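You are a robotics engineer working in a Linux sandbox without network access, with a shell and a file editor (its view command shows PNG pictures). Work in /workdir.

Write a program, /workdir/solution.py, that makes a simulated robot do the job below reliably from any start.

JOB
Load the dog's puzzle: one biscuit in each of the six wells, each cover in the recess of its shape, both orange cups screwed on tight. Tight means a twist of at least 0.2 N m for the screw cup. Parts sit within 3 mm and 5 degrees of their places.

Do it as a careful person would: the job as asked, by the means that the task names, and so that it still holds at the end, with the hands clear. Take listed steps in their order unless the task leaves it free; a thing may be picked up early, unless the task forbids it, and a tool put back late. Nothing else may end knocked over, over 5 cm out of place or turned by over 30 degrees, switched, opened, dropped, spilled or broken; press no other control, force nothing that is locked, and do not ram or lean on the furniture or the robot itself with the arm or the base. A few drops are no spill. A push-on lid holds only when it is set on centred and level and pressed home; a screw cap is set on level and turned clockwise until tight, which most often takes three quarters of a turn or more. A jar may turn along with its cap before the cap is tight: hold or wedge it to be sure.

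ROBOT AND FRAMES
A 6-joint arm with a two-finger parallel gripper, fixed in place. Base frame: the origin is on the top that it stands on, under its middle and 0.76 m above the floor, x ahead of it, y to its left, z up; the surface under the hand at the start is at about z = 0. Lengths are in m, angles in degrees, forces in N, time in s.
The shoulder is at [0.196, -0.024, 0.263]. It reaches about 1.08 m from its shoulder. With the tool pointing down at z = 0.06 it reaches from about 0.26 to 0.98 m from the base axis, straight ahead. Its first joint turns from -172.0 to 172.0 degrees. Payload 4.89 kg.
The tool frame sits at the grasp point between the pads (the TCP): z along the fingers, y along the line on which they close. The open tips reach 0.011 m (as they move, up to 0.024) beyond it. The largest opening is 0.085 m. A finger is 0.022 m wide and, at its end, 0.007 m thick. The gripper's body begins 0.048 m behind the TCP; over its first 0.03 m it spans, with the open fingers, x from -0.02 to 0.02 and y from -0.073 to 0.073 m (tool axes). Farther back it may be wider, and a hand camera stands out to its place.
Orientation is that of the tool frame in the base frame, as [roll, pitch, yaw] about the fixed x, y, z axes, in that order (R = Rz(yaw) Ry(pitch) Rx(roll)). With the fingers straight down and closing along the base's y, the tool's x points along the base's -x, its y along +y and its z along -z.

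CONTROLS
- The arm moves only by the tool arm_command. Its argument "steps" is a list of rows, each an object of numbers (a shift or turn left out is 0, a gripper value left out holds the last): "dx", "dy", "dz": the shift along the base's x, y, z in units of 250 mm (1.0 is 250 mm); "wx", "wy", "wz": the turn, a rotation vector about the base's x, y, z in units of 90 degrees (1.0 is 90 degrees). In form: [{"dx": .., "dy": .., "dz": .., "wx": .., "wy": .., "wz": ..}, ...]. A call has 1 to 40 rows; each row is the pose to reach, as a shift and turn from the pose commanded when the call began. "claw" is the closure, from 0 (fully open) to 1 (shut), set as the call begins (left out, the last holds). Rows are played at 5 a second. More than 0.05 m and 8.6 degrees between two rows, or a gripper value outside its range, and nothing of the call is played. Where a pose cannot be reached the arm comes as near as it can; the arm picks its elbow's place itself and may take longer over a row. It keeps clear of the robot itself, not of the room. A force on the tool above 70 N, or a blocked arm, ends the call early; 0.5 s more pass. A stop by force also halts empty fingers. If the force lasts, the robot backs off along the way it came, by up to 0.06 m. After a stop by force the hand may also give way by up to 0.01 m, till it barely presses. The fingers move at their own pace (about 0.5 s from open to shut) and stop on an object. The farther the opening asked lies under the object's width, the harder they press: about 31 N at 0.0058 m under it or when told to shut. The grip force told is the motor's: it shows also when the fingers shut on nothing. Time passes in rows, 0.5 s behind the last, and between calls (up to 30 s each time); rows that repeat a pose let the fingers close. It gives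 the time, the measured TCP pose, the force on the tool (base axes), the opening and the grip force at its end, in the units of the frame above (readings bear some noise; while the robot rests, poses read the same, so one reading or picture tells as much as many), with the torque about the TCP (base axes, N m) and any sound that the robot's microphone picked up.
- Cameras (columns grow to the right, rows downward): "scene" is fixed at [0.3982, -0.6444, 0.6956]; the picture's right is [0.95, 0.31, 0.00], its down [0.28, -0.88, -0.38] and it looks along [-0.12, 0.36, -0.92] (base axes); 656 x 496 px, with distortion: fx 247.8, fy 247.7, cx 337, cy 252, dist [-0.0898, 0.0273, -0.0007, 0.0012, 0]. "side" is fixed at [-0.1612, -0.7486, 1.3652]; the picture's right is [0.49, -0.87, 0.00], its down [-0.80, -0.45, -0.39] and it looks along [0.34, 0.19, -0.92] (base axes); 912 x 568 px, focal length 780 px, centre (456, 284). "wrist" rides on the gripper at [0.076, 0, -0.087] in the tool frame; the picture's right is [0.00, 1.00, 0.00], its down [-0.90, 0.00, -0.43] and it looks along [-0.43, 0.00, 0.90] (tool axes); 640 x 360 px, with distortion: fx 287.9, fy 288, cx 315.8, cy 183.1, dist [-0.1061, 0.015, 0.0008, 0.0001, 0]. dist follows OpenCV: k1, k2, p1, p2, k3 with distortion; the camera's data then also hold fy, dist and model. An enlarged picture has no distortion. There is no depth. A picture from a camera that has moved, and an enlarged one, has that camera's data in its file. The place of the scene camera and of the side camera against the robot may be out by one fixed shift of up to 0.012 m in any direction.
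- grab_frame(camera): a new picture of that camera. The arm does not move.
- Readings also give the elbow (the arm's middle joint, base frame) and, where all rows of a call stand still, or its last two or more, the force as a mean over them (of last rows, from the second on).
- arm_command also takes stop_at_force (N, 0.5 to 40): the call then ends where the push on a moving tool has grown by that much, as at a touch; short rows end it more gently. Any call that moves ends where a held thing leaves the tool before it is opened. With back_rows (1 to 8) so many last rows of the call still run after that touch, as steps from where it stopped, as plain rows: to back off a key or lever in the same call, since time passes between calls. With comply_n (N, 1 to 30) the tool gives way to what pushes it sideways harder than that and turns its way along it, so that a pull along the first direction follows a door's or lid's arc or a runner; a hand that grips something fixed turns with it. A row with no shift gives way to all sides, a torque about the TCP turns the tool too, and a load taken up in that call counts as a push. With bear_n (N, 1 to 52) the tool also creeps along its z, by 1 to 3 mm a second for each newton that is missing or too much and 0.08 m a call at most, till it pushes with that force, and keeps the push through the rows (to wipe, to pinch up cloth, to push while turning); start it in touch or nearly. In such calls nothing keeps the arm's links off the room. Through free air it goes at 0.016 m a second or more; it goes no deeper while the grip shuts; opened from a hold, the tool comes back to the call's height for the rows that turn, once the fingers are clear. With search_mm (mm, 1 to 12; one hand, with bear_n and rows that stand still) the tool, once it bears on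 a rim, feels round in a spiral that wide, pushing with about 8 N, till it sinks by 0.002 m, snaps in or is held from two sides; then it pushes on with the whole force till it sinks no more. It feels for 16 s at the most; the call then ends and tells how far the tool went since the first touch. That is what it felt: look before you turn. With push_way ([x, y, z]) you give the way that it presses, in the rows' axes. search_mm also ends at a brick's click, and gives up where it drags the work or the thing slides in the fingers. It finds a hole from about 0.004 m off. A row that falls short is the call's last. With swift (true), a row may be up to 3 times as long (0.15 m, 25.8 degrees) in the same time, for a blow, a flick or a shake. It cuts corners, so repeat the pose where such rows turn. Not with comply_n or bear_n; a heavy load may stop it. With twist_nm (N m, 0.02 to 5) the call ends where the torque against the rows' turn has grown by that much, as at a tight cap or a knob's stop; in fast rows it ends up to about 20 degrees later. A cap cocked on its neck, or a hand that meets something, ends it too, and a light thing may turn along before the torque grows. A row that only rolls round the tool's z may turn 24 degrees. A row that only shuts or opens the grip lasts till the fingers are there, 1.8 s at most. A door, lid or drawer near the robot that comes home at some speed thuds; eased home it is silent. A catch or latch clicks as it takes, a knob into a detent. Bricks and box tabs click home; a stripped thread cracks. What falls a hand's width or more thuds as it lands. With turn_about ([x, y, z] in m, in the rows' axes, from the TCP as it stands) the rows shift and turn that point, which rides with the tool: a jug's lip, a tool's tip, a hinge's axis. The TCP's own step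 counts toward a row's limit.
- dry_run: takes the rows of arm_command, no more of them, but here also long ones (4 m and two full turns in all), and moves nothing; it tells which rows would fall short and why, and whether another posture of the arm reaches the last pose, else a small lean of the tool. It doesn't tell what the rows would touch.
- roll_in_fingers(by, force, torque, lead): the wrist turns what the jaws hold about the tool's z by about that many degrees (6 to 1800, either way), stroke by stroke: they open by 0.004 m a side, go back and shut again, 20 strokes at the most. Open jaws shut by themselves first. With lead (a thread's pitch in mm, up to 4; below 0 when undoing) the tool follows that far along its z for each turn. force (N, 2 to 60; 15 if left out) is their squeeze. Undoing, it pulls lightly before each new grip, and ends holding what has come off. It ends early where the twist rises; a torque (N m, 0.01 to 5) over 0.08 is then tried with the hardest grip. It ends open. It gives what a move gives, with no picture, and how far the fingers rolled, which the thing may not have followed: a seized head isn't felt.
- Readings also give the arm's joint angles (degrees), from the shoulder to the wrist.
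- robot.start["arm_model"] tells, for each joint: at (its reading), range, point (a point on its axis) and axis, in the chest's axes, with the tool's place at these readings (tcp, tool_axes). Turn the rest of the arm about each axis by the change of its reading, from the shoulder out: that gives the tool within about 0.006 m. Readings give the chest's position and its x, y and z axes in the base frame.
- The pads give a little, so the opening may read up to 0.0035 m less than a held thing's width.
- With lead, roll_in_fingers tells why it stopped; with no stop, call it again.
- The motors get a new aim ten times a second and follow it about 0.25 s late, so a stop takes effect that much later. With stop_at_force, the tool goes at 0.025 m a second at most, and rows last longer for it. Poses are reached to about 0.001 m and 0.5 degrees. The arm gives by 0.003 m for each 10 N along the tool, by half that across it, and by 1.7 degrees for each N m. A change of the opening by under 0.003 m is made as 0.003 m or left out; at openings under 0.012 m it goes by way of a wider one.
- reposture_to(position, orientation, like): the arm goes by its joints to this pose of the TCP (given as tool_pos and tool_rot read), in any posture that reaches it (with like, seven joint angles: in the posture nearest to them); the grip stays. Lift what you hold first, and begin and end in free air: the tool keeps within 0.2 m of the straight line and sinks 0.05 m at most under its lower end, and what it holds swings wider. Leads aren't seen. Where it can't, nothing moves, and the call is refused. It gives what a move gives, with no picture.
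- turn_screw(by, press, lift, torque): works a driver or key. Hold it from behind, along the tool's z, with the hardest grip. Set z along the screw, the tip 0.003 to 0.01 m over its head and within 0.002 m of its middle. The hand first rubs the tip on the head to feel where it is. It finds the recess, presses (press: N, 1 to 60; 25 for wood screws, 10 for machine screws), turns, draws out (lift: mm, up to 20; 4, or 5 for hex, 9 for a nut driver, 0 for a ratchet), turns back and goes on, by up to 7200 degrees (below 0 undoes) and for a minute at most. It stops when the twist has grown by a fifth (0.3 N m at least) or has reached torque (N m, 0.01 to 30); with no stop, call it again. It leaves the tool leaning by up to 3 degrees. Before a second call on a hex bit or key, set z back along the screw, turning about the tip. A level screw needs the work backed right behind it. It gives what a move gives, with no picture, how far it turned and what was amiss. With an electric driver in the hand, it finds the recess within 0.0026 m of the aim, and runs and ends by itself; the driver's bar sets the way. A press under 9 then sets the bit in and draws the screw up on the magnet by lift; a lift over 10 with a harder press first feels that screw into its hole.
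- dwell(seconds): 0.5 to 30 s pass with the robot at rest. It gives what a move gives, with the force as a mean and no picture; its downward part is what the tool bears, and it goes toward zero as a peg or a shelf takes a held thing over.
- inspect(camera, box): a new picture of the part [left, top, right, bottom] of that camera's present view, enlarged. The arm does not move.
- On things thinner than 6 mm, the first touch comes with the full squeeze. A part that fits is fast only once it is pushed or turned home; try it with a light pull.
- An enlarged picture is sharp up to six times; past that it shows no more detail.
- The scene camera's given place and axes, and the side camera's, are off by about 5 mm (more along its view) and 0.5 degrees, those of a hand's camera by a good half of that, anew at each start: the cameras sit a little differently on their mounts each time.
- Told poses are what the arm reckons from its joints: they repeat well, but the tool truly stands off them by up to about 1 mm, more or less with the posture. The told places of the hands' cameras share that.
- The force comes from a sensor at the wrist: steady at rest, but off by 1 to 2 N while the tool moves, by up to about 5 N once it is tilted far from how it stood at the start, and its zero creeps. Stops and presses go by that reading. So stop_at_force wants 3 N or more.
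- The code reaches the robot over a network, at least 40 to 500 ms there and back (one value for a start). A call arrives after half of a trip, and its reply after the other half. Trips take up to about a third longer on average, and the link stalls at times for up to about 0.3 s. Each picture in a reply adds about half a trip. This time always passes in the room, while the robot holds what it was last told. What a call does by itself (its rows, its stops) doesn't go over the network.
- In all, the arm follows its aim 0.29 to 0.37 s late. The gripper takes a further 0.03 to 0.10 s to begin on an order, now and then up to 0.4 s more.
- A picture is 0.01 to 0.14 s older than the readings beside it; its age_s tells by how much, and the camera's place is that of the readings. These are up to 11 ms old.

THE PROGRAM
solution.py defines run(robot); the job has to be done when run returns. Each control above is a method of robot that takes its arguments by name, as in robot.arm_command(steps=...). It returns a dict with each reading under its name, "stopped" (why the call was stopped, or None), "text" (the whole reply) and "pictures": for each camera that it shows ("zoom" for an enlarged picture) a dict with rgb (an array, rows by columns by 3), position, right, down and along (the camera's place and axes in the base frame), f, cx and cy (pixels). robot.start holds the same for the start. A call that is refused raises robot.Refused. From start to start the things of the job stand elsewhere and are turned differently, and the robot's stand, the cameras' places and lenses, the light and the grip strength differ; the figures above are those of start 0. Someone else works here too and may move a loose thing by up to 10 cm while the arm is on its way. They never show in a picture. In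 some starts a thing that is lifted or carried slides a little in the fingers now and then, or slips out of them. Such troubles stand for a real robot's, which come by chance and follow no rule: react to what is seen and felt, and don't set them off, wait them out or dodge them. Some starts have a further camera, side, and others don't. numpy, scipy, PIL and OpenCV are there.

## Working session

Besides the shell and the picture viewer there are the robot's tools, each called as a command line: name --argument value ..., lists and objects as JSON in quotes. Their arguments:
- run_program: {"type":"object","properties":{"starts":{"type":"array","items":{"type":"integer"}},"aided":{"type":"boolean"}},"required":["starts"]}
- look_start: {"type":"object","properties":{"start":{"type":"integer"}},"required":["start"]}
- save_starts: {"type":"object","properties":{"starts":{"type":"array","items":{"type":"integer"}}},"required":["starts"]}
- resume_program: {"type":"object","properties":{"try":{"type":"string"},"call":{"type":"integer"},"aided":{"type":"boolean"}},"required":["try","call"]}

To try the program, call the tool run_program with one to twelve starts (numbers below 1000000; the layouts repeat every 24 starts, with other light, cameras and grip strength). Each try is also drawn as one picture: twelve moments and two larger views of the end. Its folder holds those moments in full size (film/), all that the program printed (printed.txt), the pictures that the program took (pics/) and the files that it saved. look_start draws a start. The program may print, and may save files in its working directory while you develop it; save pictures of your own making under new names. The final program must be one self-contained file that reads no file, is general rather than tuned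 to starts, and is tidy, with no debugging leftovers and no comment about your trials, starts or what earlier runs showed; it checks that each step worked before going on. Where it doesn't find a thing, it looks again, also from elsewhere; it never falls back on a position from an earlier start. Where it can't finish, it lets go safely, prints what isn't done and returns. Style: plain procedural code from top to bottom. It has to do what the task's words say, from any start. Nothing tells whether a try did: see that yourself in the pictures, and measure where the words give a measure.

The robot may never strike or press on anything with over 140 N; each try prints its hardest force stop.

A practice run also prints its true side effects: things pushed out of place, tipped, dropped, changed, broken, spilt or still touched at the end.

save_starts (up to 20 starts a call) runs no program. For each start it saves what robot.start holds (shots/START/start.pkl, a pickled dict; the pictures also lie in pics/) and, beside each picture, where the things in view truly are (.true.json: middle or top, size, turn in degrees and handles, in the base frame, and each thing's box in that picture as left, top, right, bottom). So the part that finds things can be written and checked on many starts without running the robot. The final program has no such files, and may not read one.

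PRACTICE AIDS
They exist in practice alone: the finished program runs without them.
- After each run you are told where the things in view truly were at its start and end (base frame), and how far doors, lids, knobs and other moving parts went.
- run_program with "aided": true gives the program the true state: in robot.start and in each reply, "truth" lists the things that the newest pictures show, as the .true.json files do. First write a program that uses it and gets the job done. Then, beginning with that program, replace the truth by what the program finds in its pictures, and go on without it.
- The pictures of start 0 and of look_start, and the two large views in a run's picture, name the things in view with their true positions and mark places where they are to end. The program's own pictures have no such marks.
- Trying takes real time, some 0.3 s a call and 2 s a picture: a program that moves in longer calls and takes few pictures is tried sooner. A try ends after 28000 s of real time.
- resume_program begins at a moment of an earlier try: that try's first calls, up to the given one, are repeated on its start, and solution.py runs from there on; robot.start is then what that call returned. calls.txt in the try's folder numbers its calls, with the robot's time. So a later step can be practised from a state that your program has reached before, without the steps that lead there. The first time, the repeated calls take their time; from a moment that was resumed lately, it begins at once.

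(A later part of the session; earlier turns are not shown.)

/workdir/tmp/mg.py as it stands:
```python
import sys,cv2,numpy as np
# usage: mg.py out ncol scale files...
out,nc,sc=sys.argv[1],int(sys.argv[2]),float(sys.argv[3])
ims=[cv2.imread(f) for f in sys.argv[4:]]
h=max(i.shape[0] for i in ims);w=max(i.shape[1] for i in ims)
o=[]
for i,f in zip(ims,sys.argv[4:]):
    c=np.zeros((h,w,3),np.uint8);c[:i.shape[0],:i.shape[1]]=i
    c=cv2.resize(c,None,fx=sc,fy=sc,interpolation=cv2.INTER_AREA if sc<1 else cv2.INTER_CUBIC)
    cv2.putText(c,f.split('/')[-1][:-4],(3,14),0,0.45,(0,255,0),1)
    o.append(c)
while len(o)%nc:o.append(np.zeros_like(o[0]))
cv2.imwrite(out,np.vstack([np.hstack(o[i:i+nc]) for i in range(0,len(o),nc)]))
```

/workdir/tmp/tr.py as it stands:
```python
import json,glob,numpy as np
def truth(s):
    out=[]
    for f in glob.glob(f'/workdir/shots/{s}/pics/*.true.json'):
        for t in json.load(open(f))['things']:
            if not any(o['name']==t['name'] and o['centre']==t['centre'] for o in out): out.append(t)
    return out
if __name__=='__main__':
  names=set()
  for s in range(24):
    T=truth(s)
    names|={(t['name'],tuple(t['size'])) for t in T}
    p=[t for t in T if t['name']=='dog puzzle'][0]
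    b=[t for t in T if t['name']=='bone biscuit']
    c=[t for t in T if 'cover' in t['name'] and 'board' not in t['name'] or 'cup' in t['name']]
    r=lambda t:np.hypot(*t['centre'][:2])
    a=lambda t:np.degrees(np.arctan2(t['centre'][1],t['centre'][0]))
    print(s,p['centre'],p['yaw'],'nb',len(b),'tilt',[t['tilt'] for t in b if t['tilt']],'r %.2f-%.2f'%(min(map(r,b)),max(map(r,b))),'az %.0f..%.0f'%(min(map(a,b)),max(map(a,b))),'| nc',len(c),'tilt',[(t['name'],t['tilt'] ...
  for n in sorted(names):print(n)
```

View /workdir/tmp/a.png

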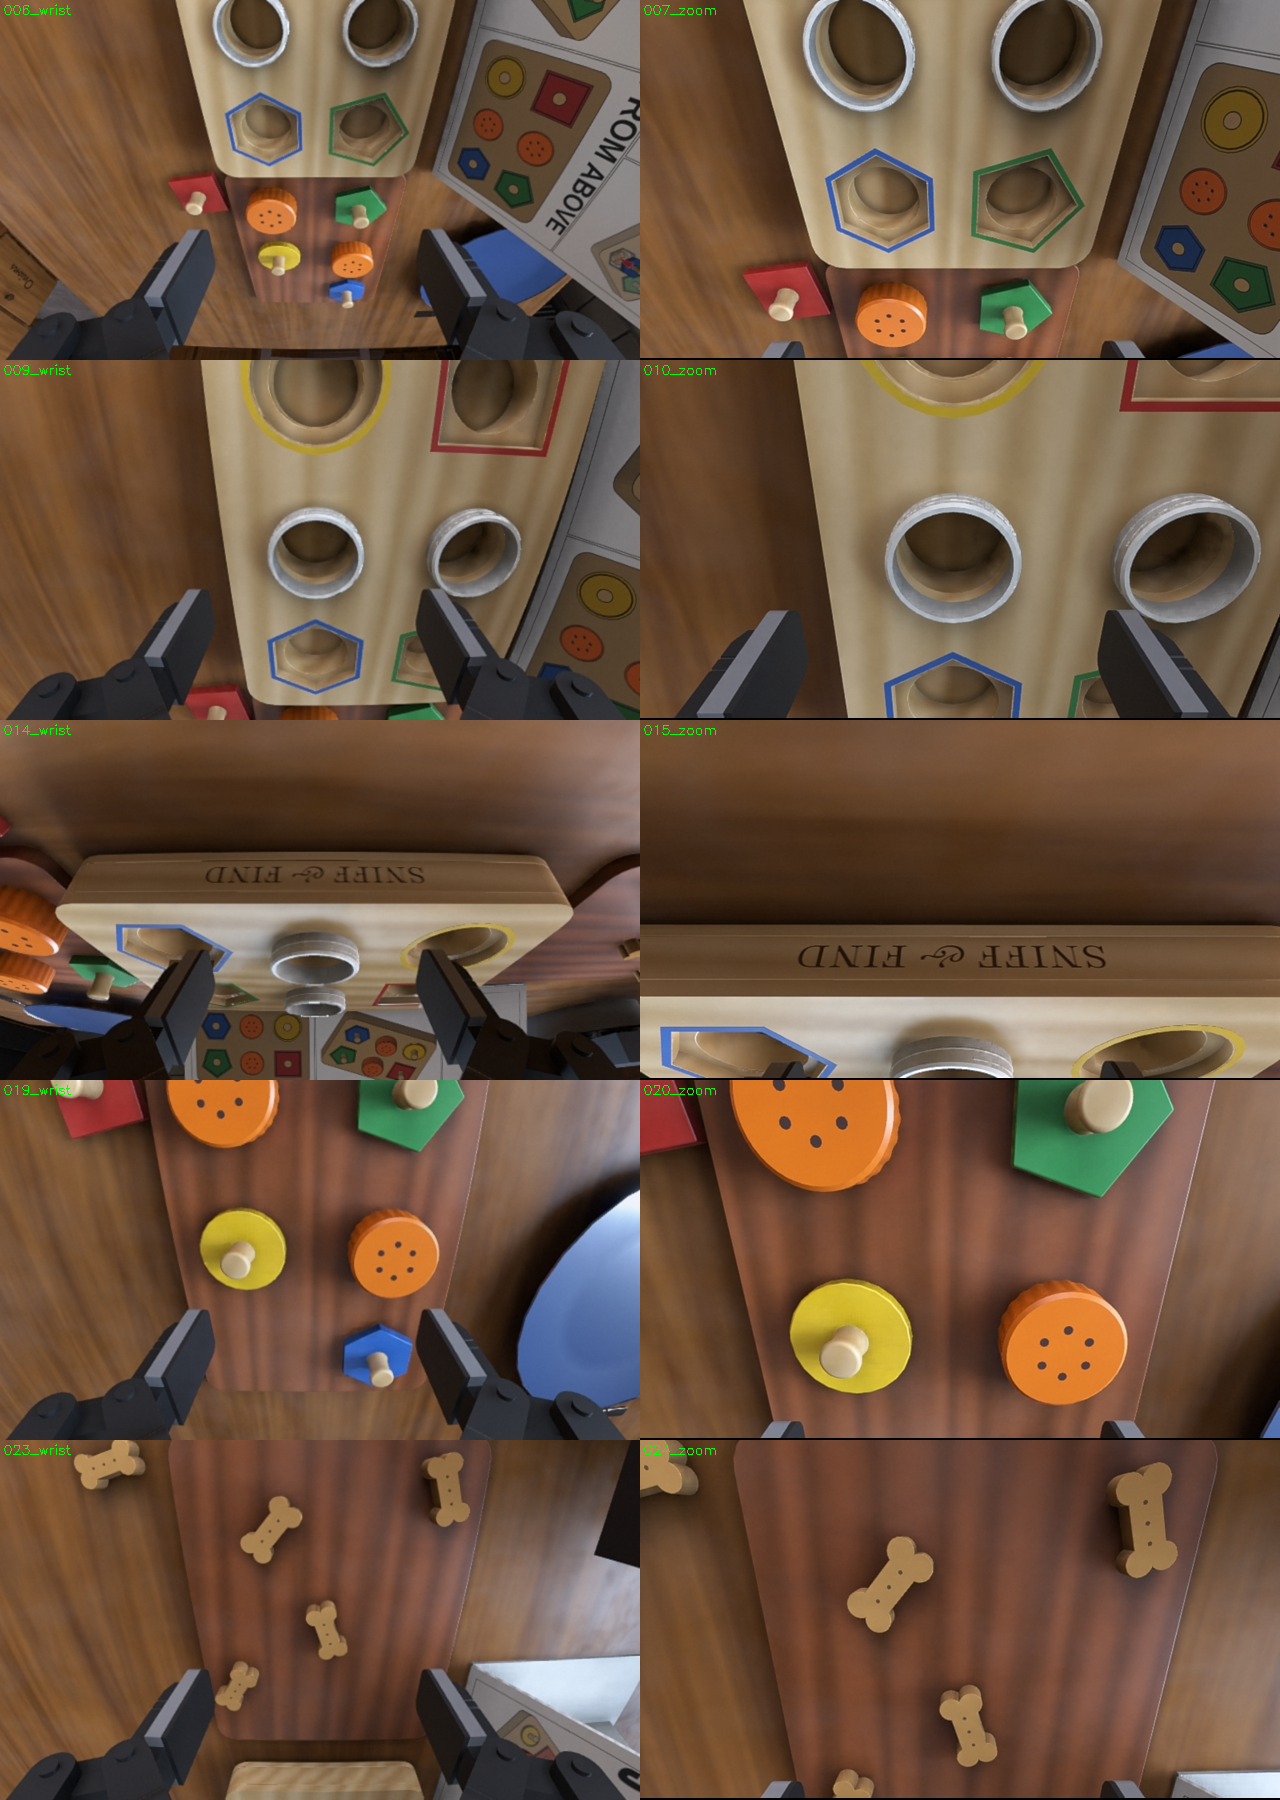

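```bash
cd /workdir
python3 - <<'E'
import pickle,numpy as np
for s in range(0,24,3):
    st=pickle.load(open(f'shots/{s}/start.pkl','rb'))
    m=st['arm_model'];A=np.array(m['tool_axes']);p=st['pictures']['wrist']
    from scipy.spatial.transform import Rotation as Rot
    R=Rot.from_euler('xyz',st['tool_rot'],degrees=True).as_matrix()
    print(s,np.round(R.T@(p['position']-st['tool_pos']),4),np.round(A@p['along'],4),np.round(A@p['right'],4),p['f'],p['cx'],p['cy'],p['dist'],m['point'][0],st['chest position'])
E
cat > solution.py <<'E'
import numpy as np, pickle
from scipy.spatial.transform import Rotation as Rot
S={}
def rot_of(r): return Rot.from_euler('xyz',r['tool_rot'],degrees=True)
def down(yaw,pitch=0): return Rot.from_euler('z',yaw,degrees=True)*Rot.from_euler('xyz',[180,0,180],degrees=True)*Rot.from_euler('y',pitch,degrees=True)
def move(robot,p,R,claw=None,step=0.04,hold=4,**kw):
    d=np.array(p)-S['p']; w=(R*S['R'].inv()).as_rotvec(degrees=True)
    n=int(max(1,np.ceil(np.linalg.norm(d)/step),np.ceil(np.linalg.norm(w)/8)))
    rows=[]
    for i in list(range(1,n+1))+[n]*hold:
        a=d*i/n/0.25;b=w*i/n/90
        rows.append(dict(dx=a[0],dy=a[1],dz=a[2],wx=b[0],wy=b[1],wz=b[2]))
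    if claw is not None: kw['claw']=claw
    r=robot.arm_command(steps=rows,**kw)
    S['p']=np.array(p,float);S['R']=R
    print(np.round(p,4),r['tool_pos'],r['tool_rot'],r['opening'],r['stopped'],r['joint angles'])
    return r
def box(robot,cam,P,rad):
    pic=S[cam]
    q=np.array([pic['right'],pic['down'],pic['along']])@(np.array(P)-pic['position'])
    x=q[:2]/q[2];r2=x@x;d=pic.get('dist',[0,0]);x=x*(1+d[0]*r2+d[1]*r2*r2)
    u=pic['cx']+pic['f']*x[0];v=pic['cy']+pic['f']*x[1];h=pic['f']*rad/q[2]
    H,W=pic['rgb'].shape[:2];w=h*W/H
    try: return robot.inspect(camera=cam,box=[int(max(0,u-w)),int(max(0,v-h)),int(min(W,u+w)),int(min(H,v+h))])
    except robot.Refused as e: print('refused',e)
def look(robot,T,yaw,pitch,dist):
    R=down(yaw,pitch)
    p=np.array(T)-R.apply(np.array([0.076,0,-0.087])+dist*np.array([-0.25,0,0.968]))
    move(robot,p,R)
    S['wrist']=robot.grab_frame(camera='wrist')['pictures']['wrist']
def run(robot):
    st=robot.start
    S['p']=np.array(st['tool_pos']);S['R']=rot_of(st)
    S['side']=st['pictures']['side'];S['scene']=st['pictures']['scene']
    move(robot,[0.63,-0.1,0.36],down(0))
    move(robot,[0.52,-0.4,0.36],down(0))
    C=[0.52,-0.35,0.038]
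    for yaw,pitch,dist in ((0,15,0.27),(90,15,0.27),(-90,15,0.32),(0,-20,0.27),(80,-25,0.25)):
        look(robot,C,yaw,pitch,dist)
        for dx,dy in ((-.09,.045),(0,.045),(.09,.045),(-.09,-.045),(0,-.045),(.09,-.045)):
            box(robot,'wrist',[C[0]+dx,C[1]+dy,0.035],0.045)
    for yaw,pitch,dist in ((0,15,0.27),(90,15,0.27),(45,-30,0.25)):
        look(robot,[0.8,-0.38,0.02],yaw,pitch,dist)
        for P in ([0.713, -0.492, 0.01],[0.725, -0.294, 0.02],[0.825, -0.402, 0.02],[0.925, -0.298, 0.02],[0.725, -0.402, 0.022]):
            box(robot,'wrist',P,0.045)
    move(robot,[0.5,-0.45,0.25],down(0))
    for yaw,pitch,dist in ((0,15,0.2),(-90,15,0.2),(-45,-25,0.2)):
        look(robot,[0.272,-0.423,0.02],yaw,pitch,dist)
        box(robot,'wrist',[0.272,-0.423,0.016],0.028)
    move(robot,[0.45,-0.5,0.15],down(90))
    for c in (0,0.25,0.5,0.75,1.0):
        move(robot,[0.45,-0.5,0.15],down(90),claw=c,hold=6)
        robot.grab_frame(camera='wrist')
        box(robot,'scene',[0.45,-0.5,0.22],0.12)
    move(robot,[0.45,-0.5,0.15],down(0),claw=0)
    box(robot,'scene',[0.45,-0.5,0.25],0.15)
    box(robot,'side',[0.45,-0.5,0.25],0.2)
E
```

```text
0 [ 0.0754  0.0006 -0.086 ] [-4.310e-01  4.000e-04  9.024e-01] [ 9.e-04  1.e+00 -1.e-04] 287.9 315.8 183.1 [-1.061e-01  1.500e-02  8.000e-04  1.000e-04  0.000e+00] [0.06, 0.0, 0.0] [-0.0001, -0.0001, 0.2631]
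3 [ 0.0758 -0.0008 -0.0857] [-0.4309 -0.001   0.9024] [9.0e-04 1.0e+00 1.6e-03] 287.9 315.8 183.1 [-1.061e-01  1.500e-02  8.000e-04  1.000e-04  0.000e+00] [0.06, 0.0, 0.0] [-0.0, -0.0001, 0.263]
6 [ 0.0767 -0.0007 -0.0858] [-4.306e-01  2.000e-04  9.026e-01] [ 4.e-04  1.e+00 -0.e+00] 287.9 315.8 183.1 [-1.061e-01  1.500e-02  8.000e-04  1.000e-04  0.000e+00] [0.06, 0.0, 0.0] [0.0001, 0.0002, 0.2631]
9 [ 0.076   0.0012 -0.0858] [-4.307e-01 -4.000e-04  9.025e-01] [2.e-04 1.e+00 5.e-04] 287.9 315.8 183.1 [-1.061e-01  1.500e-02  8.000e-04  1.000e-04  0.000e+00] [0.06, 0.0, 0.0] [0.0001, 0.0001, 0.2629]
12 [ 0.0773 -0.0002 -0.0856] [-4.312e-01  2.000e-04  9.023e-01] [4.e-04 1.e+00 0.e+00] 287.9 315.8 183.1 [-1.061e-01  1.500e-02  8.000e-04  1.000e-04  0.000e+00] [0.06, 0.0, 0.0] [-0.0, 0.0, 0.263]
15 [ 0.077  -0.0008 -0.086 ] [-0.4294 -0.0013  0.9031] [-0.      1.      0.0014] 287.9 315.8 183.1 [-1.061e-01  1.500e-02  8.000e-04  1.000e-04  0.000e+00] [0.06, 0.0, 0.0] [0.0001, -0.0, 0.263]
18 [ 0.0772 -0.0002 -0.0861] [-4.303e-01 -7.000e-04  9.027e-01] [-5.e-04  1.e+00  6.e-04] 287.9 315.8 183.1 [-1.061e-01  1.500e-02  8.000e-04  1.000e-04  0.000e+00] [0.06, 0.0, 0.0] [-0.0001, 0.0, 0.263]
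21 [ 0.076   0.0008 -0.0849] [-4.298e-01  2.000e-04  9.030e-01] [-1.4e-03  1.0e+00 -9.0e-04] 287.9 315.8 183.1 [-1.061e-01  1.500e-02  8.000e-04  1.000e-04  0.000e+00] [0.06, 0.0, 0.0] [0.0, 0.0002, 0.2629]
```

run_program --starts '[9]'

```text
start 9: the program ran to its end; ended at 109 s after 92 calls; force stops 0; side effects: none; picture: runs/005_start9/film.png
truly, at the start (base frame, m): dog puzzle middle [0.52, -0.35, 0.024], turned 0.0 degrees; bone biscuit middle [0.059, -0.406, 0.006], turned 120.0 degrees; bone biscuit middle [0.15, -0.387, 0.016], turned -41.0 degrees; bone biscuit middle [0.272, -0.423, 0.016], turned 147.0 degrees; bone biscuit middle [0.125, -0.28, 0.016], turned 18.0 degrees; bone biscuit middle [0.107, -0.492, 0.006], turned 103.0 degrees; bone biscuit middle [0.221, -0.351, 0.016], turned 18.0 degrees; square cover middle [0.713, -0.492, 0.016], turned 9.0 degrees; pentagon cover middle [0.725, -0.294, 0.026], turned 0.0 degrees; round cover middle [0.825, -0.402, 0.026], turned 0.0 degrees; hexagon cover middle [0.925, -0.298, 0.026], turned 0.0 degrees; screw cup middle [0.725, -0.402, 0.022], turned 0.0 degrees; screw cup middle [0.825, -0.298, 0.022], turned 0.0 degrees; leaflet middle [0.467, -0.125, 0.133], turned 2.0 degrees; pepper mill middle [0.522, 0.054, 0.09], turned 104.0 degrees; pillar candle middle [0.608, 0.085, 0.067], turned 0.0 degrees
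truly, at the end (base frame, m): dog puzzle middle [0.52, -0.35, 0.024], turned 0.0 degrees; bone biscuit middle [0.059, -0.406, 0.006], turned 120.0 degrees; bone biscuit middle [0.15, -0.387, 0.016], turned -41.0 degrees; bone biscuit middle [0.272, -0.423, 0.016], turned 147.0 degrees; bone biscuit middle [0.125, -0.28, 0.016], turned 18.0 degrees; bone biscuit middle [0.107, -0.492, 0.006], turned 103.0 degrees; bone biscuit middle [0.221, -0.351, 0.016], turned 18.0 degrees; square cover middle [0.713, -0.492, 0.016], turned 9.0 degrees; pentagon cover middle [0.725, -0.294, 0.026], turned 0.0 degrees; round cover middle [0.825, -0.402, 0.026], turned 0.0 degrees; hexagon cover middle [0.925, -0.298, 0.026], turned 0.0 degrees; screw cup middle [0.725, -0.402, 0.022], turned 0.0 degrees; screw cup middle [0.825, -0.298, 0.022], turned 0.0 degrees; biscuit board middle [0.215, -0.35, 0.005], turned 0.0 degrees; leaflet middle [0.467, -0.125, 0.133], turned 2.0 degrees
80.0] 0.0851 None [-53.7, 14.9, 0.0, 85.7, 100.6, 90.0, -53.7]
[ 0.5733 -0.35    0.2042] [0.5733, -0.3504, 0.2045] [-179.8, -14.9, 179.8] 0.0851 None [-42.8, 29.8, 0.0, 86.7, 105.5, 100.2, -41.6]
[ 0.52   -0.2967  0.2042] [0.5201, -0.2974, 0.2046] [-179.9, -14.8, -90.2] 0.0851 None [-42.1, 13.9, 0.0, 116.5, 140.6, 100.9, -132.9]
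[ 0.52   -0.4038  0.2542] [0.5201, -0.4043, 0.254] [179.9, -15.3, 89.8] 0.0851 None [-57.3, 24.8, 0.0, 86.0, 97.9, 81.7, 32.0]
[ 0.4684 -0.35    0.2048] [0.4686, -0.3501, 0.2047] [-179.8, 19.9, -180.0] 0.0851 None [-63.3, 9.8, 0.0, 123.0, 142.2, 72.4, -61.8]
[ 0.5107 -0.4025  0.1842] [0.5107, -0.4027, 0.184] [-180.0, 25.0, -100.3] 0.0851 None [-61.0, 30.3, 0.0, 89.1, 99.6, 74.5, -143.4]
[ 0.8533 -0.38    0.1862] [0.8282, -0.3811, 0.1861] [178.4, -12.3, -174.1] 0.0851 None [-33.5, 74.8, 0.0, 5.4, 69.7, 96.5, -38.6]
[ 0.8    -0.3267  0.1862] [0.7745, -0.3278, 0.1863] [178.1, -12.4, -84.3] 0.0851 None [-31.0, 44.3, 0.0, 69.0, 119.3, 101.0, -127.2]
[ 0.7535 -0.4265  0.161 ] [0.7278, -0.4286, 0.1612] [-176.9, 32.3, -128.2] 0.0851 None [-52.0, 48.0, 0.0, 68.3, 111.2, 57.9, -104.4]
[ 0.5  -0.45  0.25] [0.4743, -0.452, 0.2493] [179.7, 2.7, -174.1] 0.0851 None [-61.1, 19.4, 0.0, 96.9, 117.1, 87.4, -67.0]
[ 0.3247 -0.423   0.1162] [0.2988, -0.4247, 0.1165] [178.1, -12.3, -174.1] 0.0851 None [-70.7, 20.3, 0.0, 119.7, 135.3, 101.5, -76.0]
[ 0.272  -0.4757  0.1162] [0.2463, -0.4775, 0.1157] [178.0, -12.5, 96.1] 0.0851 None [-84.7, 23.8, 0.0, 111.4, 122.7, 88.2, -0.8]
[ 0.2568 -0.4078  0.1276] [0.2308, -0.4094, 0.1272] [-177.6, 27.4, 141.4] 0.0851 None [-97.8, 11.4, 0.0, 148.1, 176.5, 68.0, -55.3]
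[ 0.45 -0.5   0.15] [0.4245, -0.5018, 0.1495] [179.9, 2.5, -84.3] 0.0851 None [-66.7, 28.8, 0.0, 98.9, 125.4, 89.4, -162.5]
[ 0.45 -0.5   0.15] [0.4245, -0.5017, 0.1494] [179.9, 2.5, -84.3] 0.0851 None [-66.7, 28.8, 0.0, 98.9, 125.4, 89.4, -162.5]
[ 0.45 -0.5   0.15] [0.4246, -0.5017, 0.1494] [179.9, 2.5, -84.3] 0.064 None [-66.7, 28.8, 0.0, 98.9, 125.4, 89.4, -162.5]
[ 0.45 -0.5   0.15] [0.4246, -0.5018, 0.1494] [179.9, 2.5, -84.3] 0.042 None [-66.7, 28.9, 0.0, 98.9, 125.4, 89.4, -162.5]
[ 0.45 -0.5   0.15] [0.4246, -0.5018, 0.1493] [179.9, 2.5, -84.3] 0.0213 None [-66.7, 28.9, 0.0, 98.9, 125.4, 89.4, -162.5]
[ 0.45 -0.5   0.15] [0.4246, -0.5018, 0.1499] [179.9, 2.5, -84.3] 0.0 None [-66.7, 28.8, 0.0, 98.9, 125.3, 89.4, -162.5]
[ 0.45 -0.5   0.15] [0.4243, -0.5023, 0.1499] [179.8, 2.5, -174.0] 0.0851 None [-67.5, 27.7, 0.0, 101.6, 129.9, 87.5, -73.5]
```

```bash
cd /workdir/runs/005_start9/pics; ls *.png | tr '\n' ' '; python3 /workdir/tmp/mg.py /workdir/tmp/a.png 3 0.9 $(ls *zoom.png | sed -n '1,6p;25,30p')
```

```text
000_scene.png 000_side.png 000_wrist.png 005_wrist.png 006_zoom.png 007_zoom.png 008_zoom.png 009_zoom.png 011_zoom.png 012_zoom.png 015_wrist.png 016_zoom.png 017_zoom.png 018_zoom.png 019_zoom.png 020_zoom.png 021_zoom.png 024_wrist.png 025_zoom.png 026_zoom.png 027_zoom.png 028_zoom.png 029_zoom.png 030_zoom.png 033_wrist.png 034_zoom.png 035_zoom.png 036_zoom.png 037_zoom.png 038_zoom.png 039_zoom.png 042_wrist.png 043_zoom.png 044_zoom.png 045_zoom.png 046_zoom.png 047_zoom.png 048_zoom.png 051_wrist.png 052_zoom.png 053_zoom.png 054_zoom.png 055_zoom.png 056_zoom.png 059_wrist.png 060_zoom.png 061_zoom.png 062_zoom.png 063_zoom.png 064_zoom.png 067_wrist.png 068_zoom.png 069_zoom.png 070_zoom.png 071_zoom.png 072_zoom.png 076_wrist.png 077_zoom.png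 080_wrist.png 081_zoom.png 083_wrist.png 084_zoom.png 089_wrist.png 090_zoom.png 093_wrist.png 094_zoom.png 096_wrist.png 097_zoom.png 100_wrist.png 101_zoom.png 103_wrist.png 104_zoom.png 107_zoom.png 108_zoom.png 
```

View /workdir/tmp/a.png

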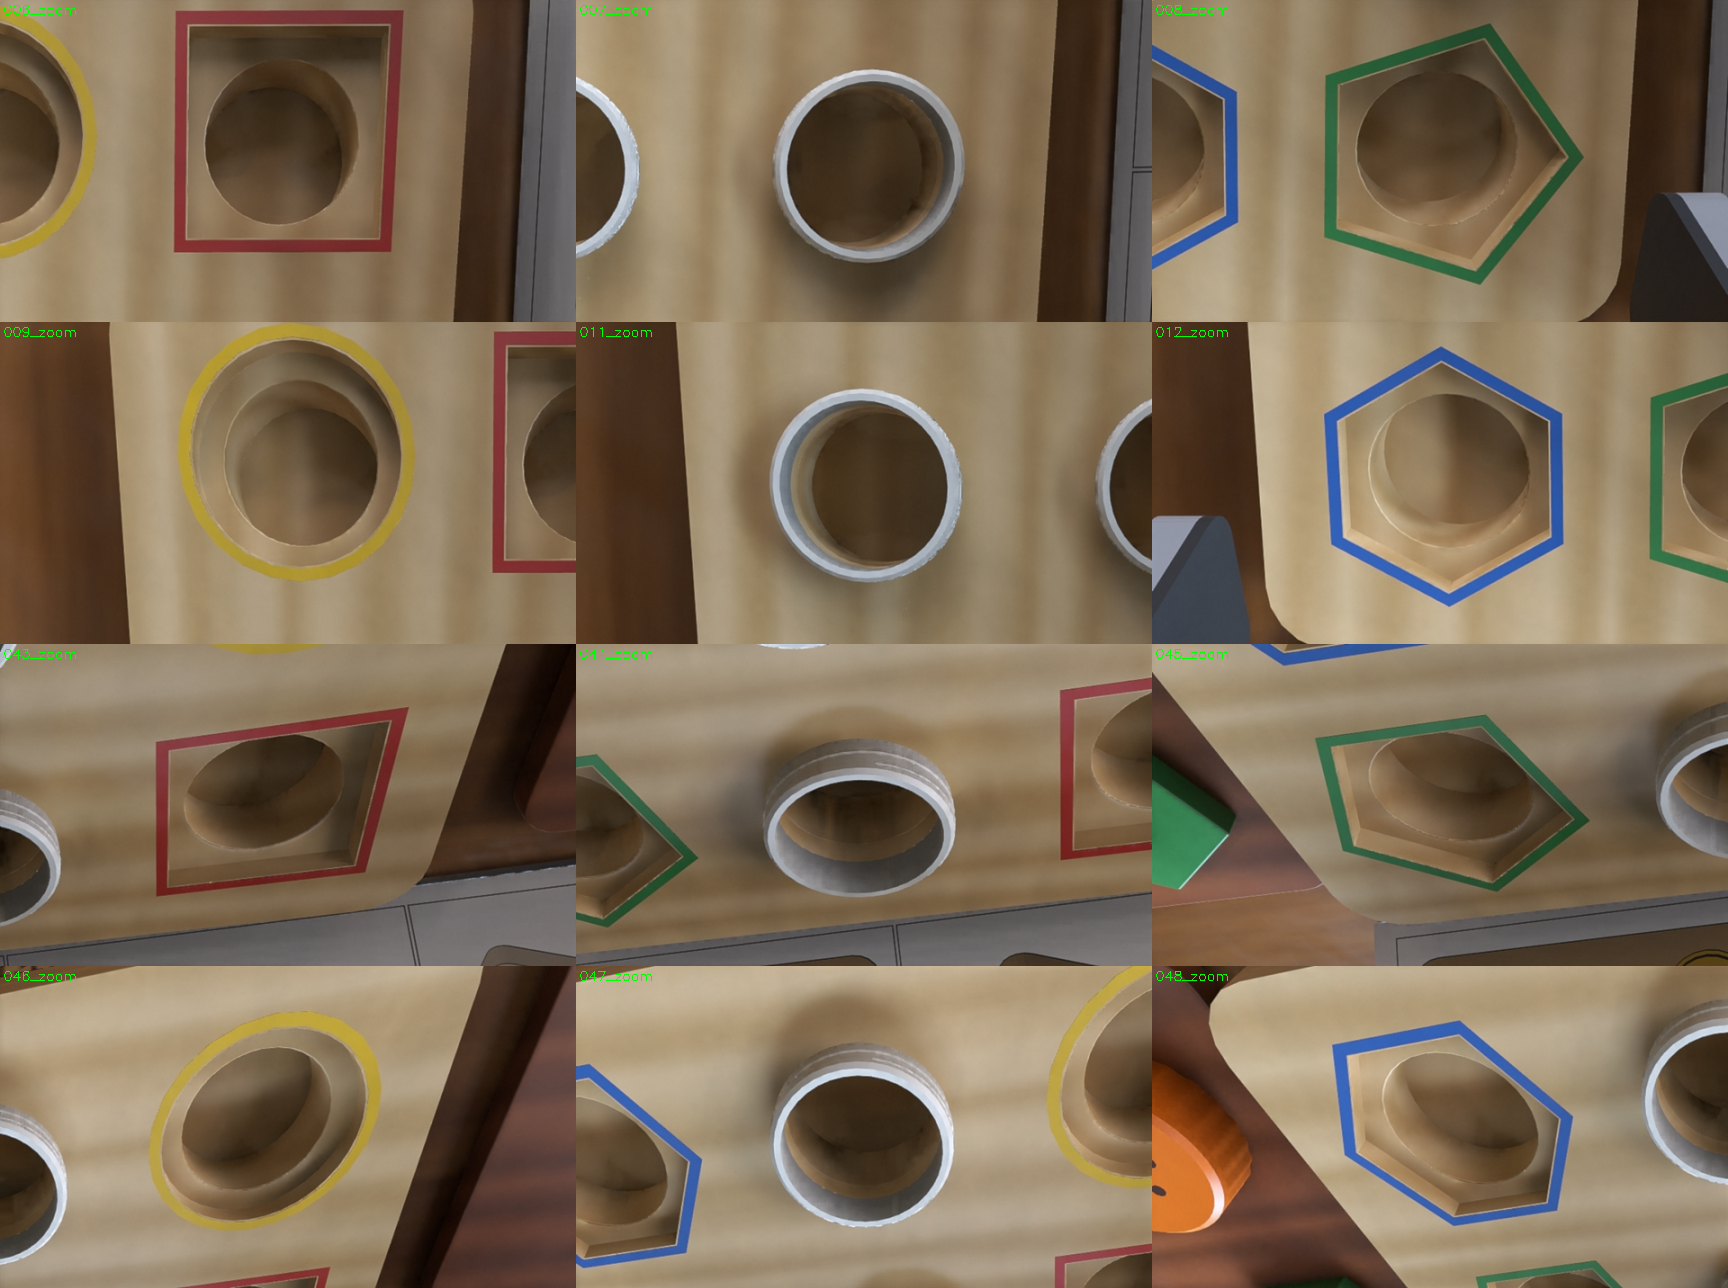

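```bash
cd /workdir/runs/005_start9/pics; python3 /workdir/tmp/mg.py /workdir/tmp/a.png 3 0.9 060_zoom.png 061_zoom.png 064_zoom.png 068_zoom.png 070_zoom.png 072_zoom.png 077_zoom.png 081_zoom.png 084_zoom.png 093_wrist.png 096_wrist.png 103_wrist.png;  python3 /workdir/tmp/mg.py /workdir/tmp/b.png 3 0.62 090_zoom.png 097_zoom.png 104_zoom.png 107_zoom.png 108_zoom.png
```

```text
(no output)
```

View /workdir/tmp/a.png

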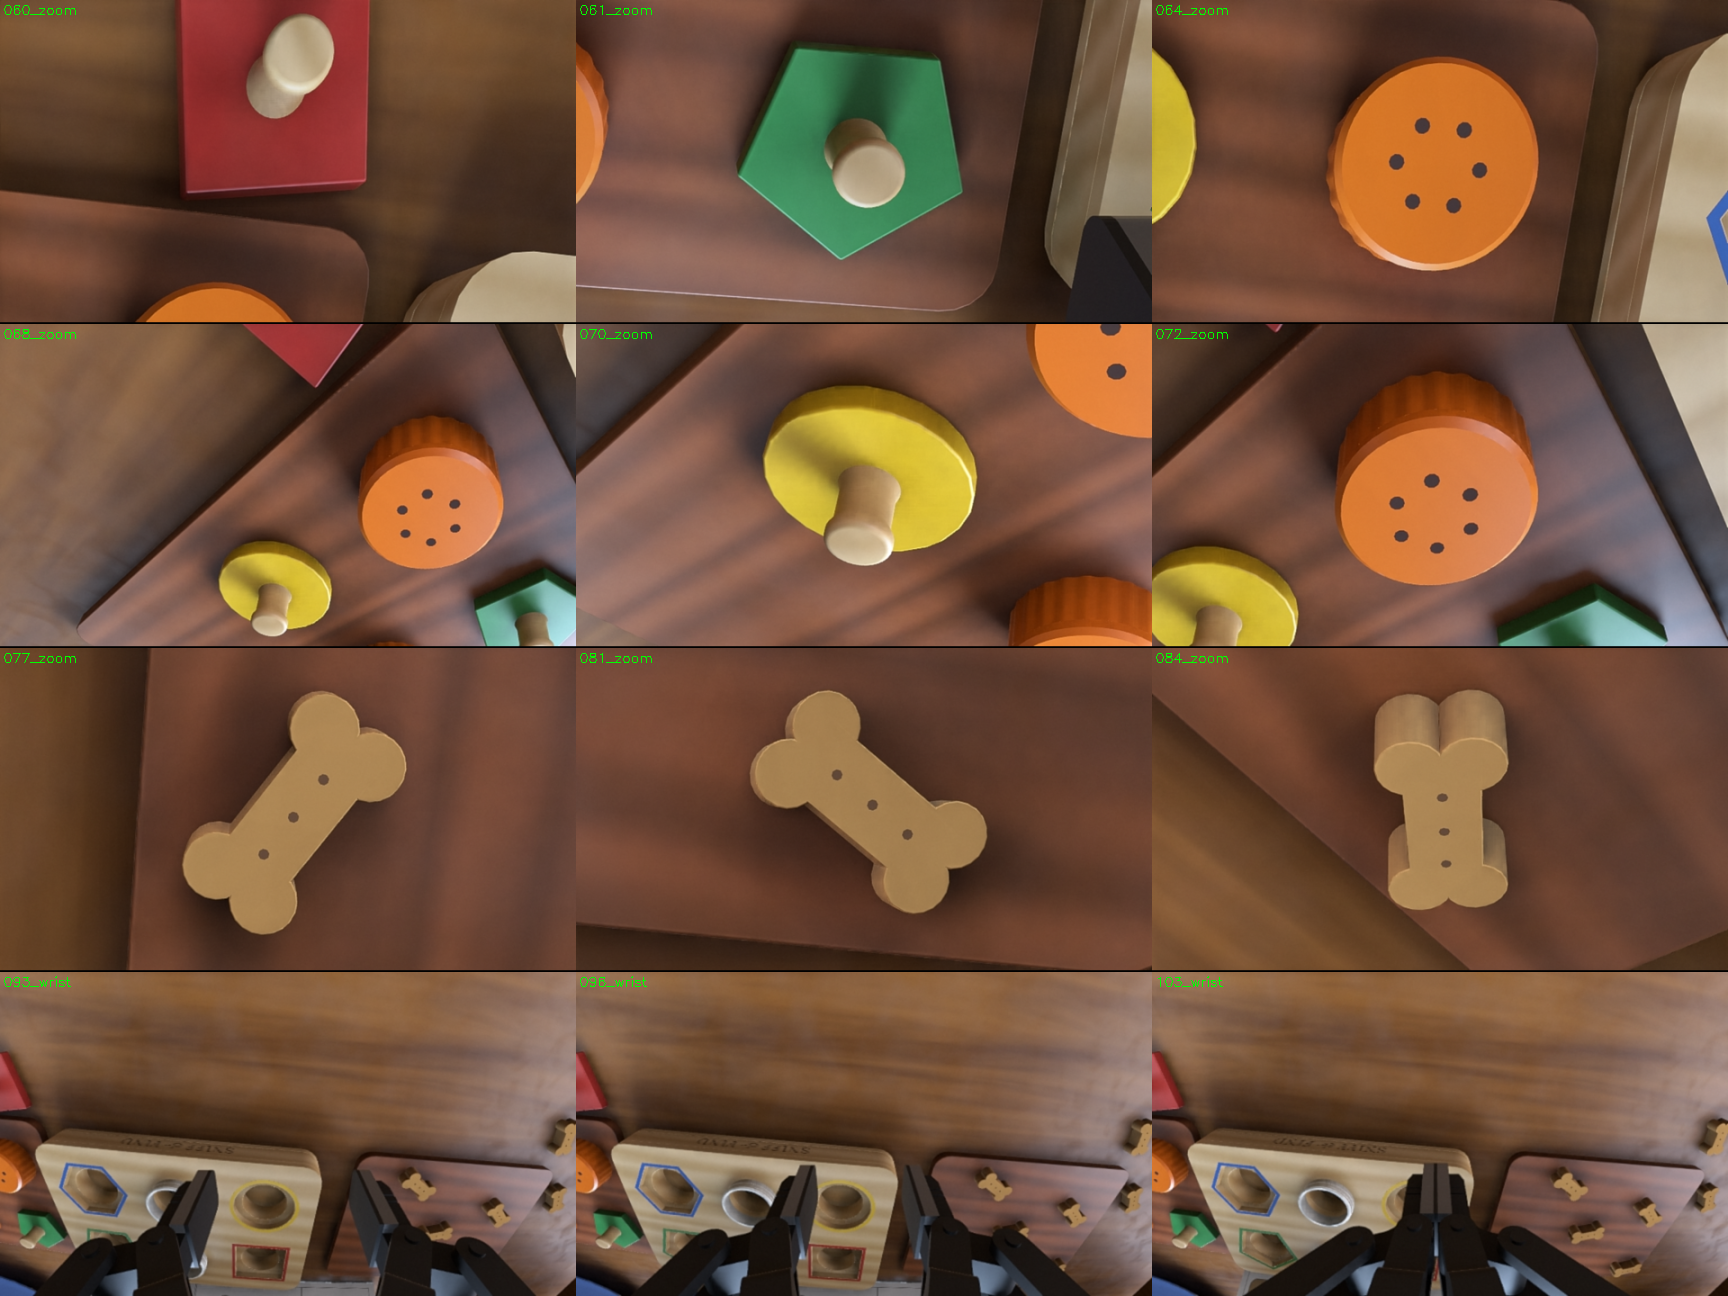

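View /workdir/tmp/b.png

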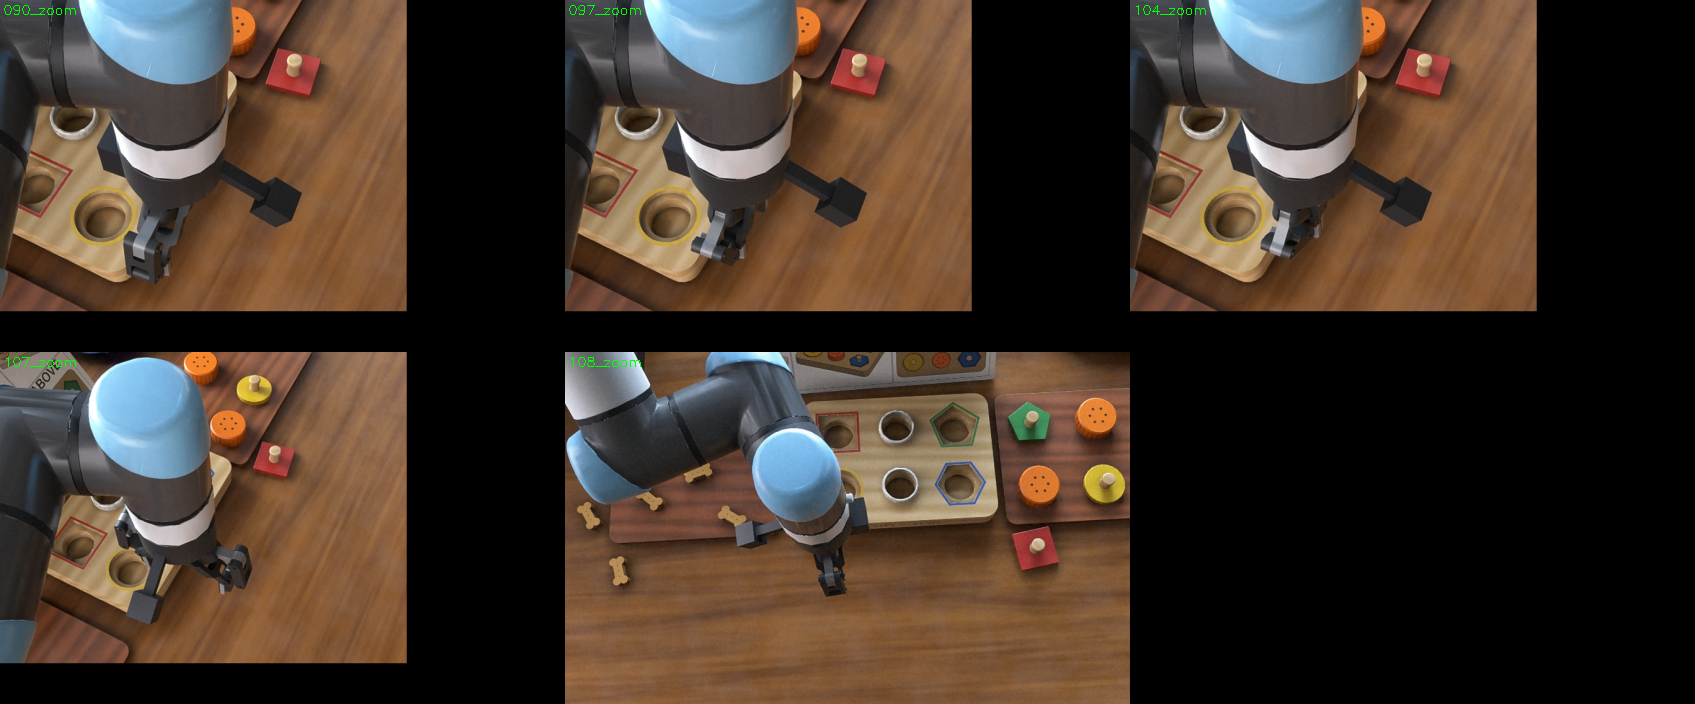

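```bash
cd /workdir && cat > tmp/dv.py <<'E'
import json,cv2,numpy as np,glob
from scipy.spatial.transform import Rotation as Rot
from scipy.ndimage import map_coordinates
from scipy.optimize import least_squares
def load(f):
    d=json.load(open(f[:-4]+'.json'))
    for k in ('position','right','down','along','dist'):
        if k in d:d[k]=np.array(d[k])
    d['rgb']=cv2.imread(f)[:,:,::-1].copy();d['name']=f
    return d
def proj(pic,P,he=np.zeros(6)):
    R=np.array([pic['right'],pic['down'],pic['along']])
    q=(P-pic['position'])@R.T
    q=Rot.from_rotvec(he[3:]).apply(q-he[:3])
    x=q[:,0]/q[:,2];y=q[:,1]/q[:,2]
    if 'dist' in pic:
        k1,k2,p1,p2,k3=pic['dist'];r2=x*x+y*y;s=1+k1*r2+k2*r2*r2
        x,y=x*s+2*p1*x*y+p2*(r2+2*x*x),y*s+p1*(r2+2*y*y)+2*p2*x*y
    return np.c_[pic['cx']+pic['f']*x,pic['cy']+pic.get('fy',pic['f'])*y]
def rect(pic,c,half,z,res,he=np.zeros(6),yaw=0):
    nx,ny=int(2*half[0]/res),int(2*half[1]/res)
    X,Y=np.meshgrid((np.arange(nx)-nx/2)*res,-(np.arange(ny)-ny/2)*res)
    a=np.radians(yaw)
    P=np.c_[(c[0]+X*np.cos(a)-Y*np.sin(a)).ravel(),(c[1]+X*np.sin(a)+Y*np.cos(a)).ravel(),np.full(X.size,z)]
    uv=proj(pic,P,he).reshape(ny,nx,2).astype(np.float32)
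    return cv2.remap(pic['rgb'],uv[...,0],uv[...,1],cv2.INTER_LINEAR)
E
cat > tmp/m1.py <<'E'
from dv import *
D='/workdir/runs/005_start9/pics/'
# triangulate dark dots/corners roughly by rectifying
ims=[]
for n in ('005_wrist','015_wrist'):
    im=rect(load(D+n+'.png'),(0.52,-0.35),(0.15,0.11),0.036,0.0003)
    for x in range(-15,16):
        cv2.line(im,(int(500+x*33.333),0),(int(500+x*33.333),8+8*(x%5==0)),(0,255,0))
    ims.append(im)
im=(ims[0]//2+ims[1]//2)
cv2.imwrite('a.png',im[:,:,::-1])
E
cd tmp && python3 m1.py
```

```text
(no output)
```

View /workdir/tmp/a.png

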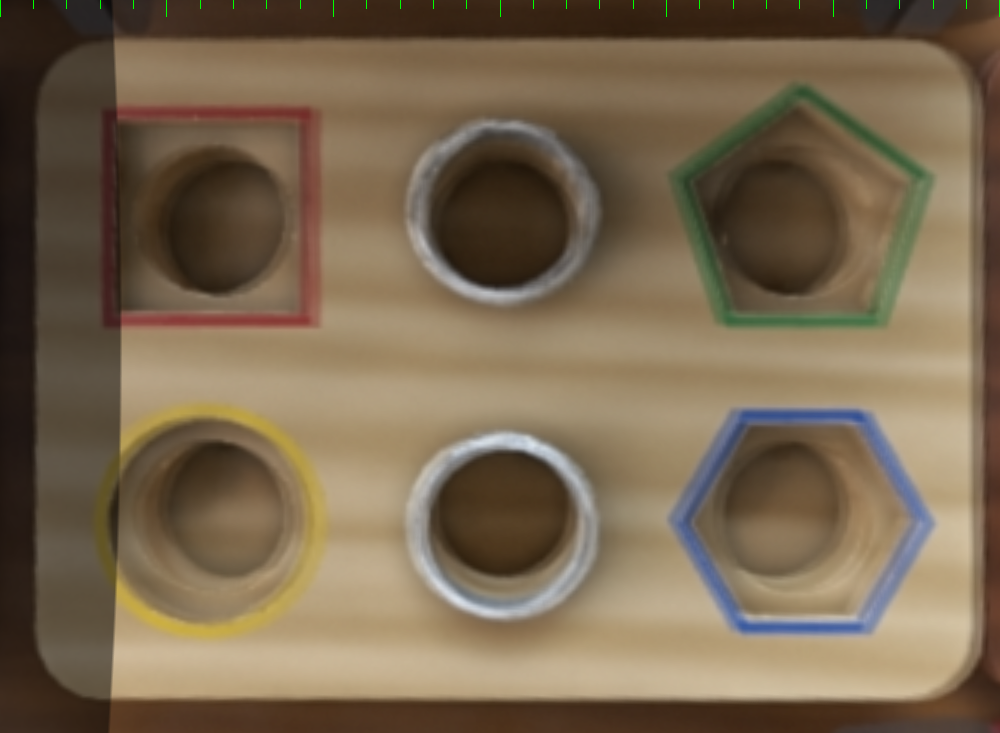

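```bash
cd /workdir/tmp && cat >> dv.py <<'E'
def poly(n,apo,rot=0,per=8,margin=0.12):
    if n==0:
        a=np.linspace(0,2*np.pi,48,endpoint=False);N=np.c_[np.cos(a),np.sin(a)];return N*apo,N
    P=[];N=[]
    for k in range(n):
        a=np.radians(rot)+2*np.pi*k/n;nn=np.array([np.cos(a),np.sin(a)]);t=np.array([-nn[1],nn[0]])
        for s in np.linspace(-1+2*margin,1-2*margin,per):
            P.append(nn*apo+t*s*apo*np.tan(np.pi/n));N.append(nn)
    return np.array(P),np.array(N)
def curve(c,n,apo,z,rot=0):
    P,N=poly(n,apo,rot)
    return np.c_[P+c,np.full(len(P),z)],np.c_[N,np.zeros(len(P))]
def find(pic,P,N,he,rng,sign=None):
    if 'lab' not in pic: pic['lab']=cv2.GaussianBlur(pic['rgb'].astype(np.float32),(0,0),0.8)
    uv=proj(pic,P,he);T=np.cross(N,[0,0,1.])
    t=proj(pic,P+1e-4*T,he)-uv;t/=np.linalg.norm(t,axis=1)[:,None];n=np.c_[t[:,1],-t[:,0]]
    o=proj(pic,P+1e-4*N,he)-uv;n*=np.sign((n*o).sum(1))[:,None]
    s=np.arange(-rng,rng+.01,0.25)
    q=uv[:,None]+n[:,None]*s[None,:,None]
    H,W=pic['rgb'].shape[:2]
    ok=(q[...,0].min(1)>2)&(q[...,0].max(1)<W-3)&(q[...,1].min(1)>2)&(q[...,1].max(1)<H-3)
    v=np.stack([map_coordinates(pic['lab'][...,k],[q[...,1],q[...,0]],order=1) for k in range(3)],-1)
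    d=v[:,4:]-v[:,:-4]
    g=np.linalg.norm(d,axis=2) if sign is None else d@np.array(sign,float)
    k=g.argmax(1);ok&=(k>0)&(k<g.shape[1]-1)&(g.max(1)>3)
    w=np.clip(g-0.6*g.max(1)[:,None],0,None)*(abs(np.arange(g.shape[1])-k[:,None])<8)+1e-9
    off=(w*s[2:-2]).sum(1)/w.sum(1)
    return ok,uv+n*off[:,None],n
def solve(model,par,pics,free,rngs,hefree=True,he0=np.zeros(6),verbose=True):
    he=he0.copy();par=dict(par)
    for rng in rngs:
        C=model(par);obs=[]
        for pic in pics:
            for i,(P,N,sg) in enumerate(C):
                ok,q,n=find(pic,P,N,he,rng,sg)
                if ok.any():obs.append((pic,i,ok,q[ok],n[ok]))
        def res(x):
            p=dict(par);p.update(zip(free,x[6:]));C=model(p);h=x[:6] if hefree else he
            return np.concatenate([((proj(pic,C[i][0][ok],h)-q)*n).sum(1) for pic,i,ok,q,n in obs]+[(x[:6]-he0)*1])
        r=least_squares(res,np.r_[he,[par[k] for k in free]],loss='cauchy',f_scale=max(0.4,rng/8),x_scale=1e-3,max_nfev=15)
        he=r.x[:6] if hefree else he;par.update(zip(free,r.x[6:]))
        if verbose:print(rng,len(r.fun),'med',np.median(abs(r.fun)).round(2),'he',(he*1e3).round(2))
    print({k:round(par[k]*1e3,2) for k in free})
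    return par,he
E
cat > m2.py <<'E'
from dv import *
import pickle
D='/workdir/runs/005_start9/pics/'
pics=[load(f) for f in sorted(glob.glob(D+'0[0-4]*zoom.png'))]
par=dict(x=.52,y=-.35,yaw=0,z=0.036,sx=-.088,sy=.045,px=.088,py=.045,rx=-.088,ry=-.045,hx=.088,hy=-.045,so=.0325,po=.032,ro=.0345,ho=.0335,si=.029,pi=.0285,ri=.031,hi=.03)
def W(p,P,N):
    R=Rot.from_euler('z',p['yaw']);return R.apply(P)+[p['x'],p['y'],0],R.apply(N)
SG=dict(s=[-.3,1,.3],p=[1,-.3,0],r=[-.4,-.4,1],h=[1,.3,-.8])
def model(p,inner=False):
    C=[]
    for k,n,rot in (('s',4,0),('p',5,-90),('r',0,0),('h',6,90)):
        C.append(W(p,*curve([p[k+'x'],p[k+'y']],n,p[k+'o'],p['z'],rot))+(SG[k],))
        if inner:C.append(W(p,*curve([p[k+'x'],p[k+'y']],n,p[k+'i'],p['z'],rot))+([-a for a in SG[k]],))
    return C
par,he=solve(model,par,pics,['x','y','yaw','z','so','po','ro','ho'],[14,8])
par,he=solve(lambda p:model(p,True),par,pics,['yaw','z','so','po','ro','ho','si','pi','ri','hi','sx','sy','px','py','rx','ry','hx','hy'],[6,3,3],he0=he)
pickle.dump((par,he),open('m2.pkl','wb'))
# per-view residual pose
for g in range(5):
    print(g,end=' ');solve(lambda p:model(p,True),par,pics[6*g:6*g+6],['x','y','z','yaw'],[4,3],False,he,False)
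E
time python3 m2.py
```

```text
14 1173 med 0.29 he [-0.11  0.4   4.87  1.4  -3.36  0.99]
8 1211 med 0.3 he [-0.19  0.4   4.94  1.43 -3.7   1.18]
{'x': np.float64(521.38), 'y': np.float64(-349.11), 'yaw': np.float64(1.52), 'z': np.float64(35.18), 'so': np.float64(32.47), 'po': np.float64(32.51), 'ro': np.float64(34.59), 'ho': np.float64(33.0)}
6 2421 med 0.28 he [-0.18  0.42  4.6   1.6  -3.77  1.64]
3 2441 med 0.24 he [-0.12  0.45  4.68  1.45 -3.39  0.58]
3 2441 med 0.24 he [-0.12  0.45  4.68  1.45 -3.39  0.57]
{'yaw': np.float64(1.05), 'z': np.float64(35.16), 'so': np.float64(32.5), 'po': np.float64(32.52), 'ro': np.float64(34.63), 'ho': np.float64(33.03), 'si': np.float64(29.09), 'pi': np.float64(29.14), 'ri': np.float64(31.2), 'hi': np.float64(29.64), 'sx': np.float64(-88.02), 'sy': np.float64(45.06), 'px': np.float64(88.07), 'py': np.float64(45.06), 'rx': np.float64(-88.15), 'ry': np.float64(-44.99), 'hx': np.float64(88.08), 'hy': np.float64(-45.04)}
0 {'x': np.float64(521.38), 'y': np.float64(-349.08), 'z': np.float64(35.05), 'yaw': np.float64(0.89)}
1 {'x': np.float64(521.42), 'y': np.float64(-349.09), 'z': np.float64(35.27), 'yaw': np.float64(1.14)}
2 {'x': np.float64(521.41), 'y': np.float64(-349.08), 'z': np.float64(35.11), 'yaw': np.float64(0.81)}
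3 {'x': np.float64(521.1), 'y': np.float64(-349.26), 'z': np.float64(35.46), 'yaw': np.float64(1.22)}
4 {'x': np.float64(521.16), 'y': np.float64(-348.94), 'z': np.float64(35.03), 'yaw': np.float64(1.91)}
real	0m4.731s
user	0m7.177s
sys	0m0.108s
```

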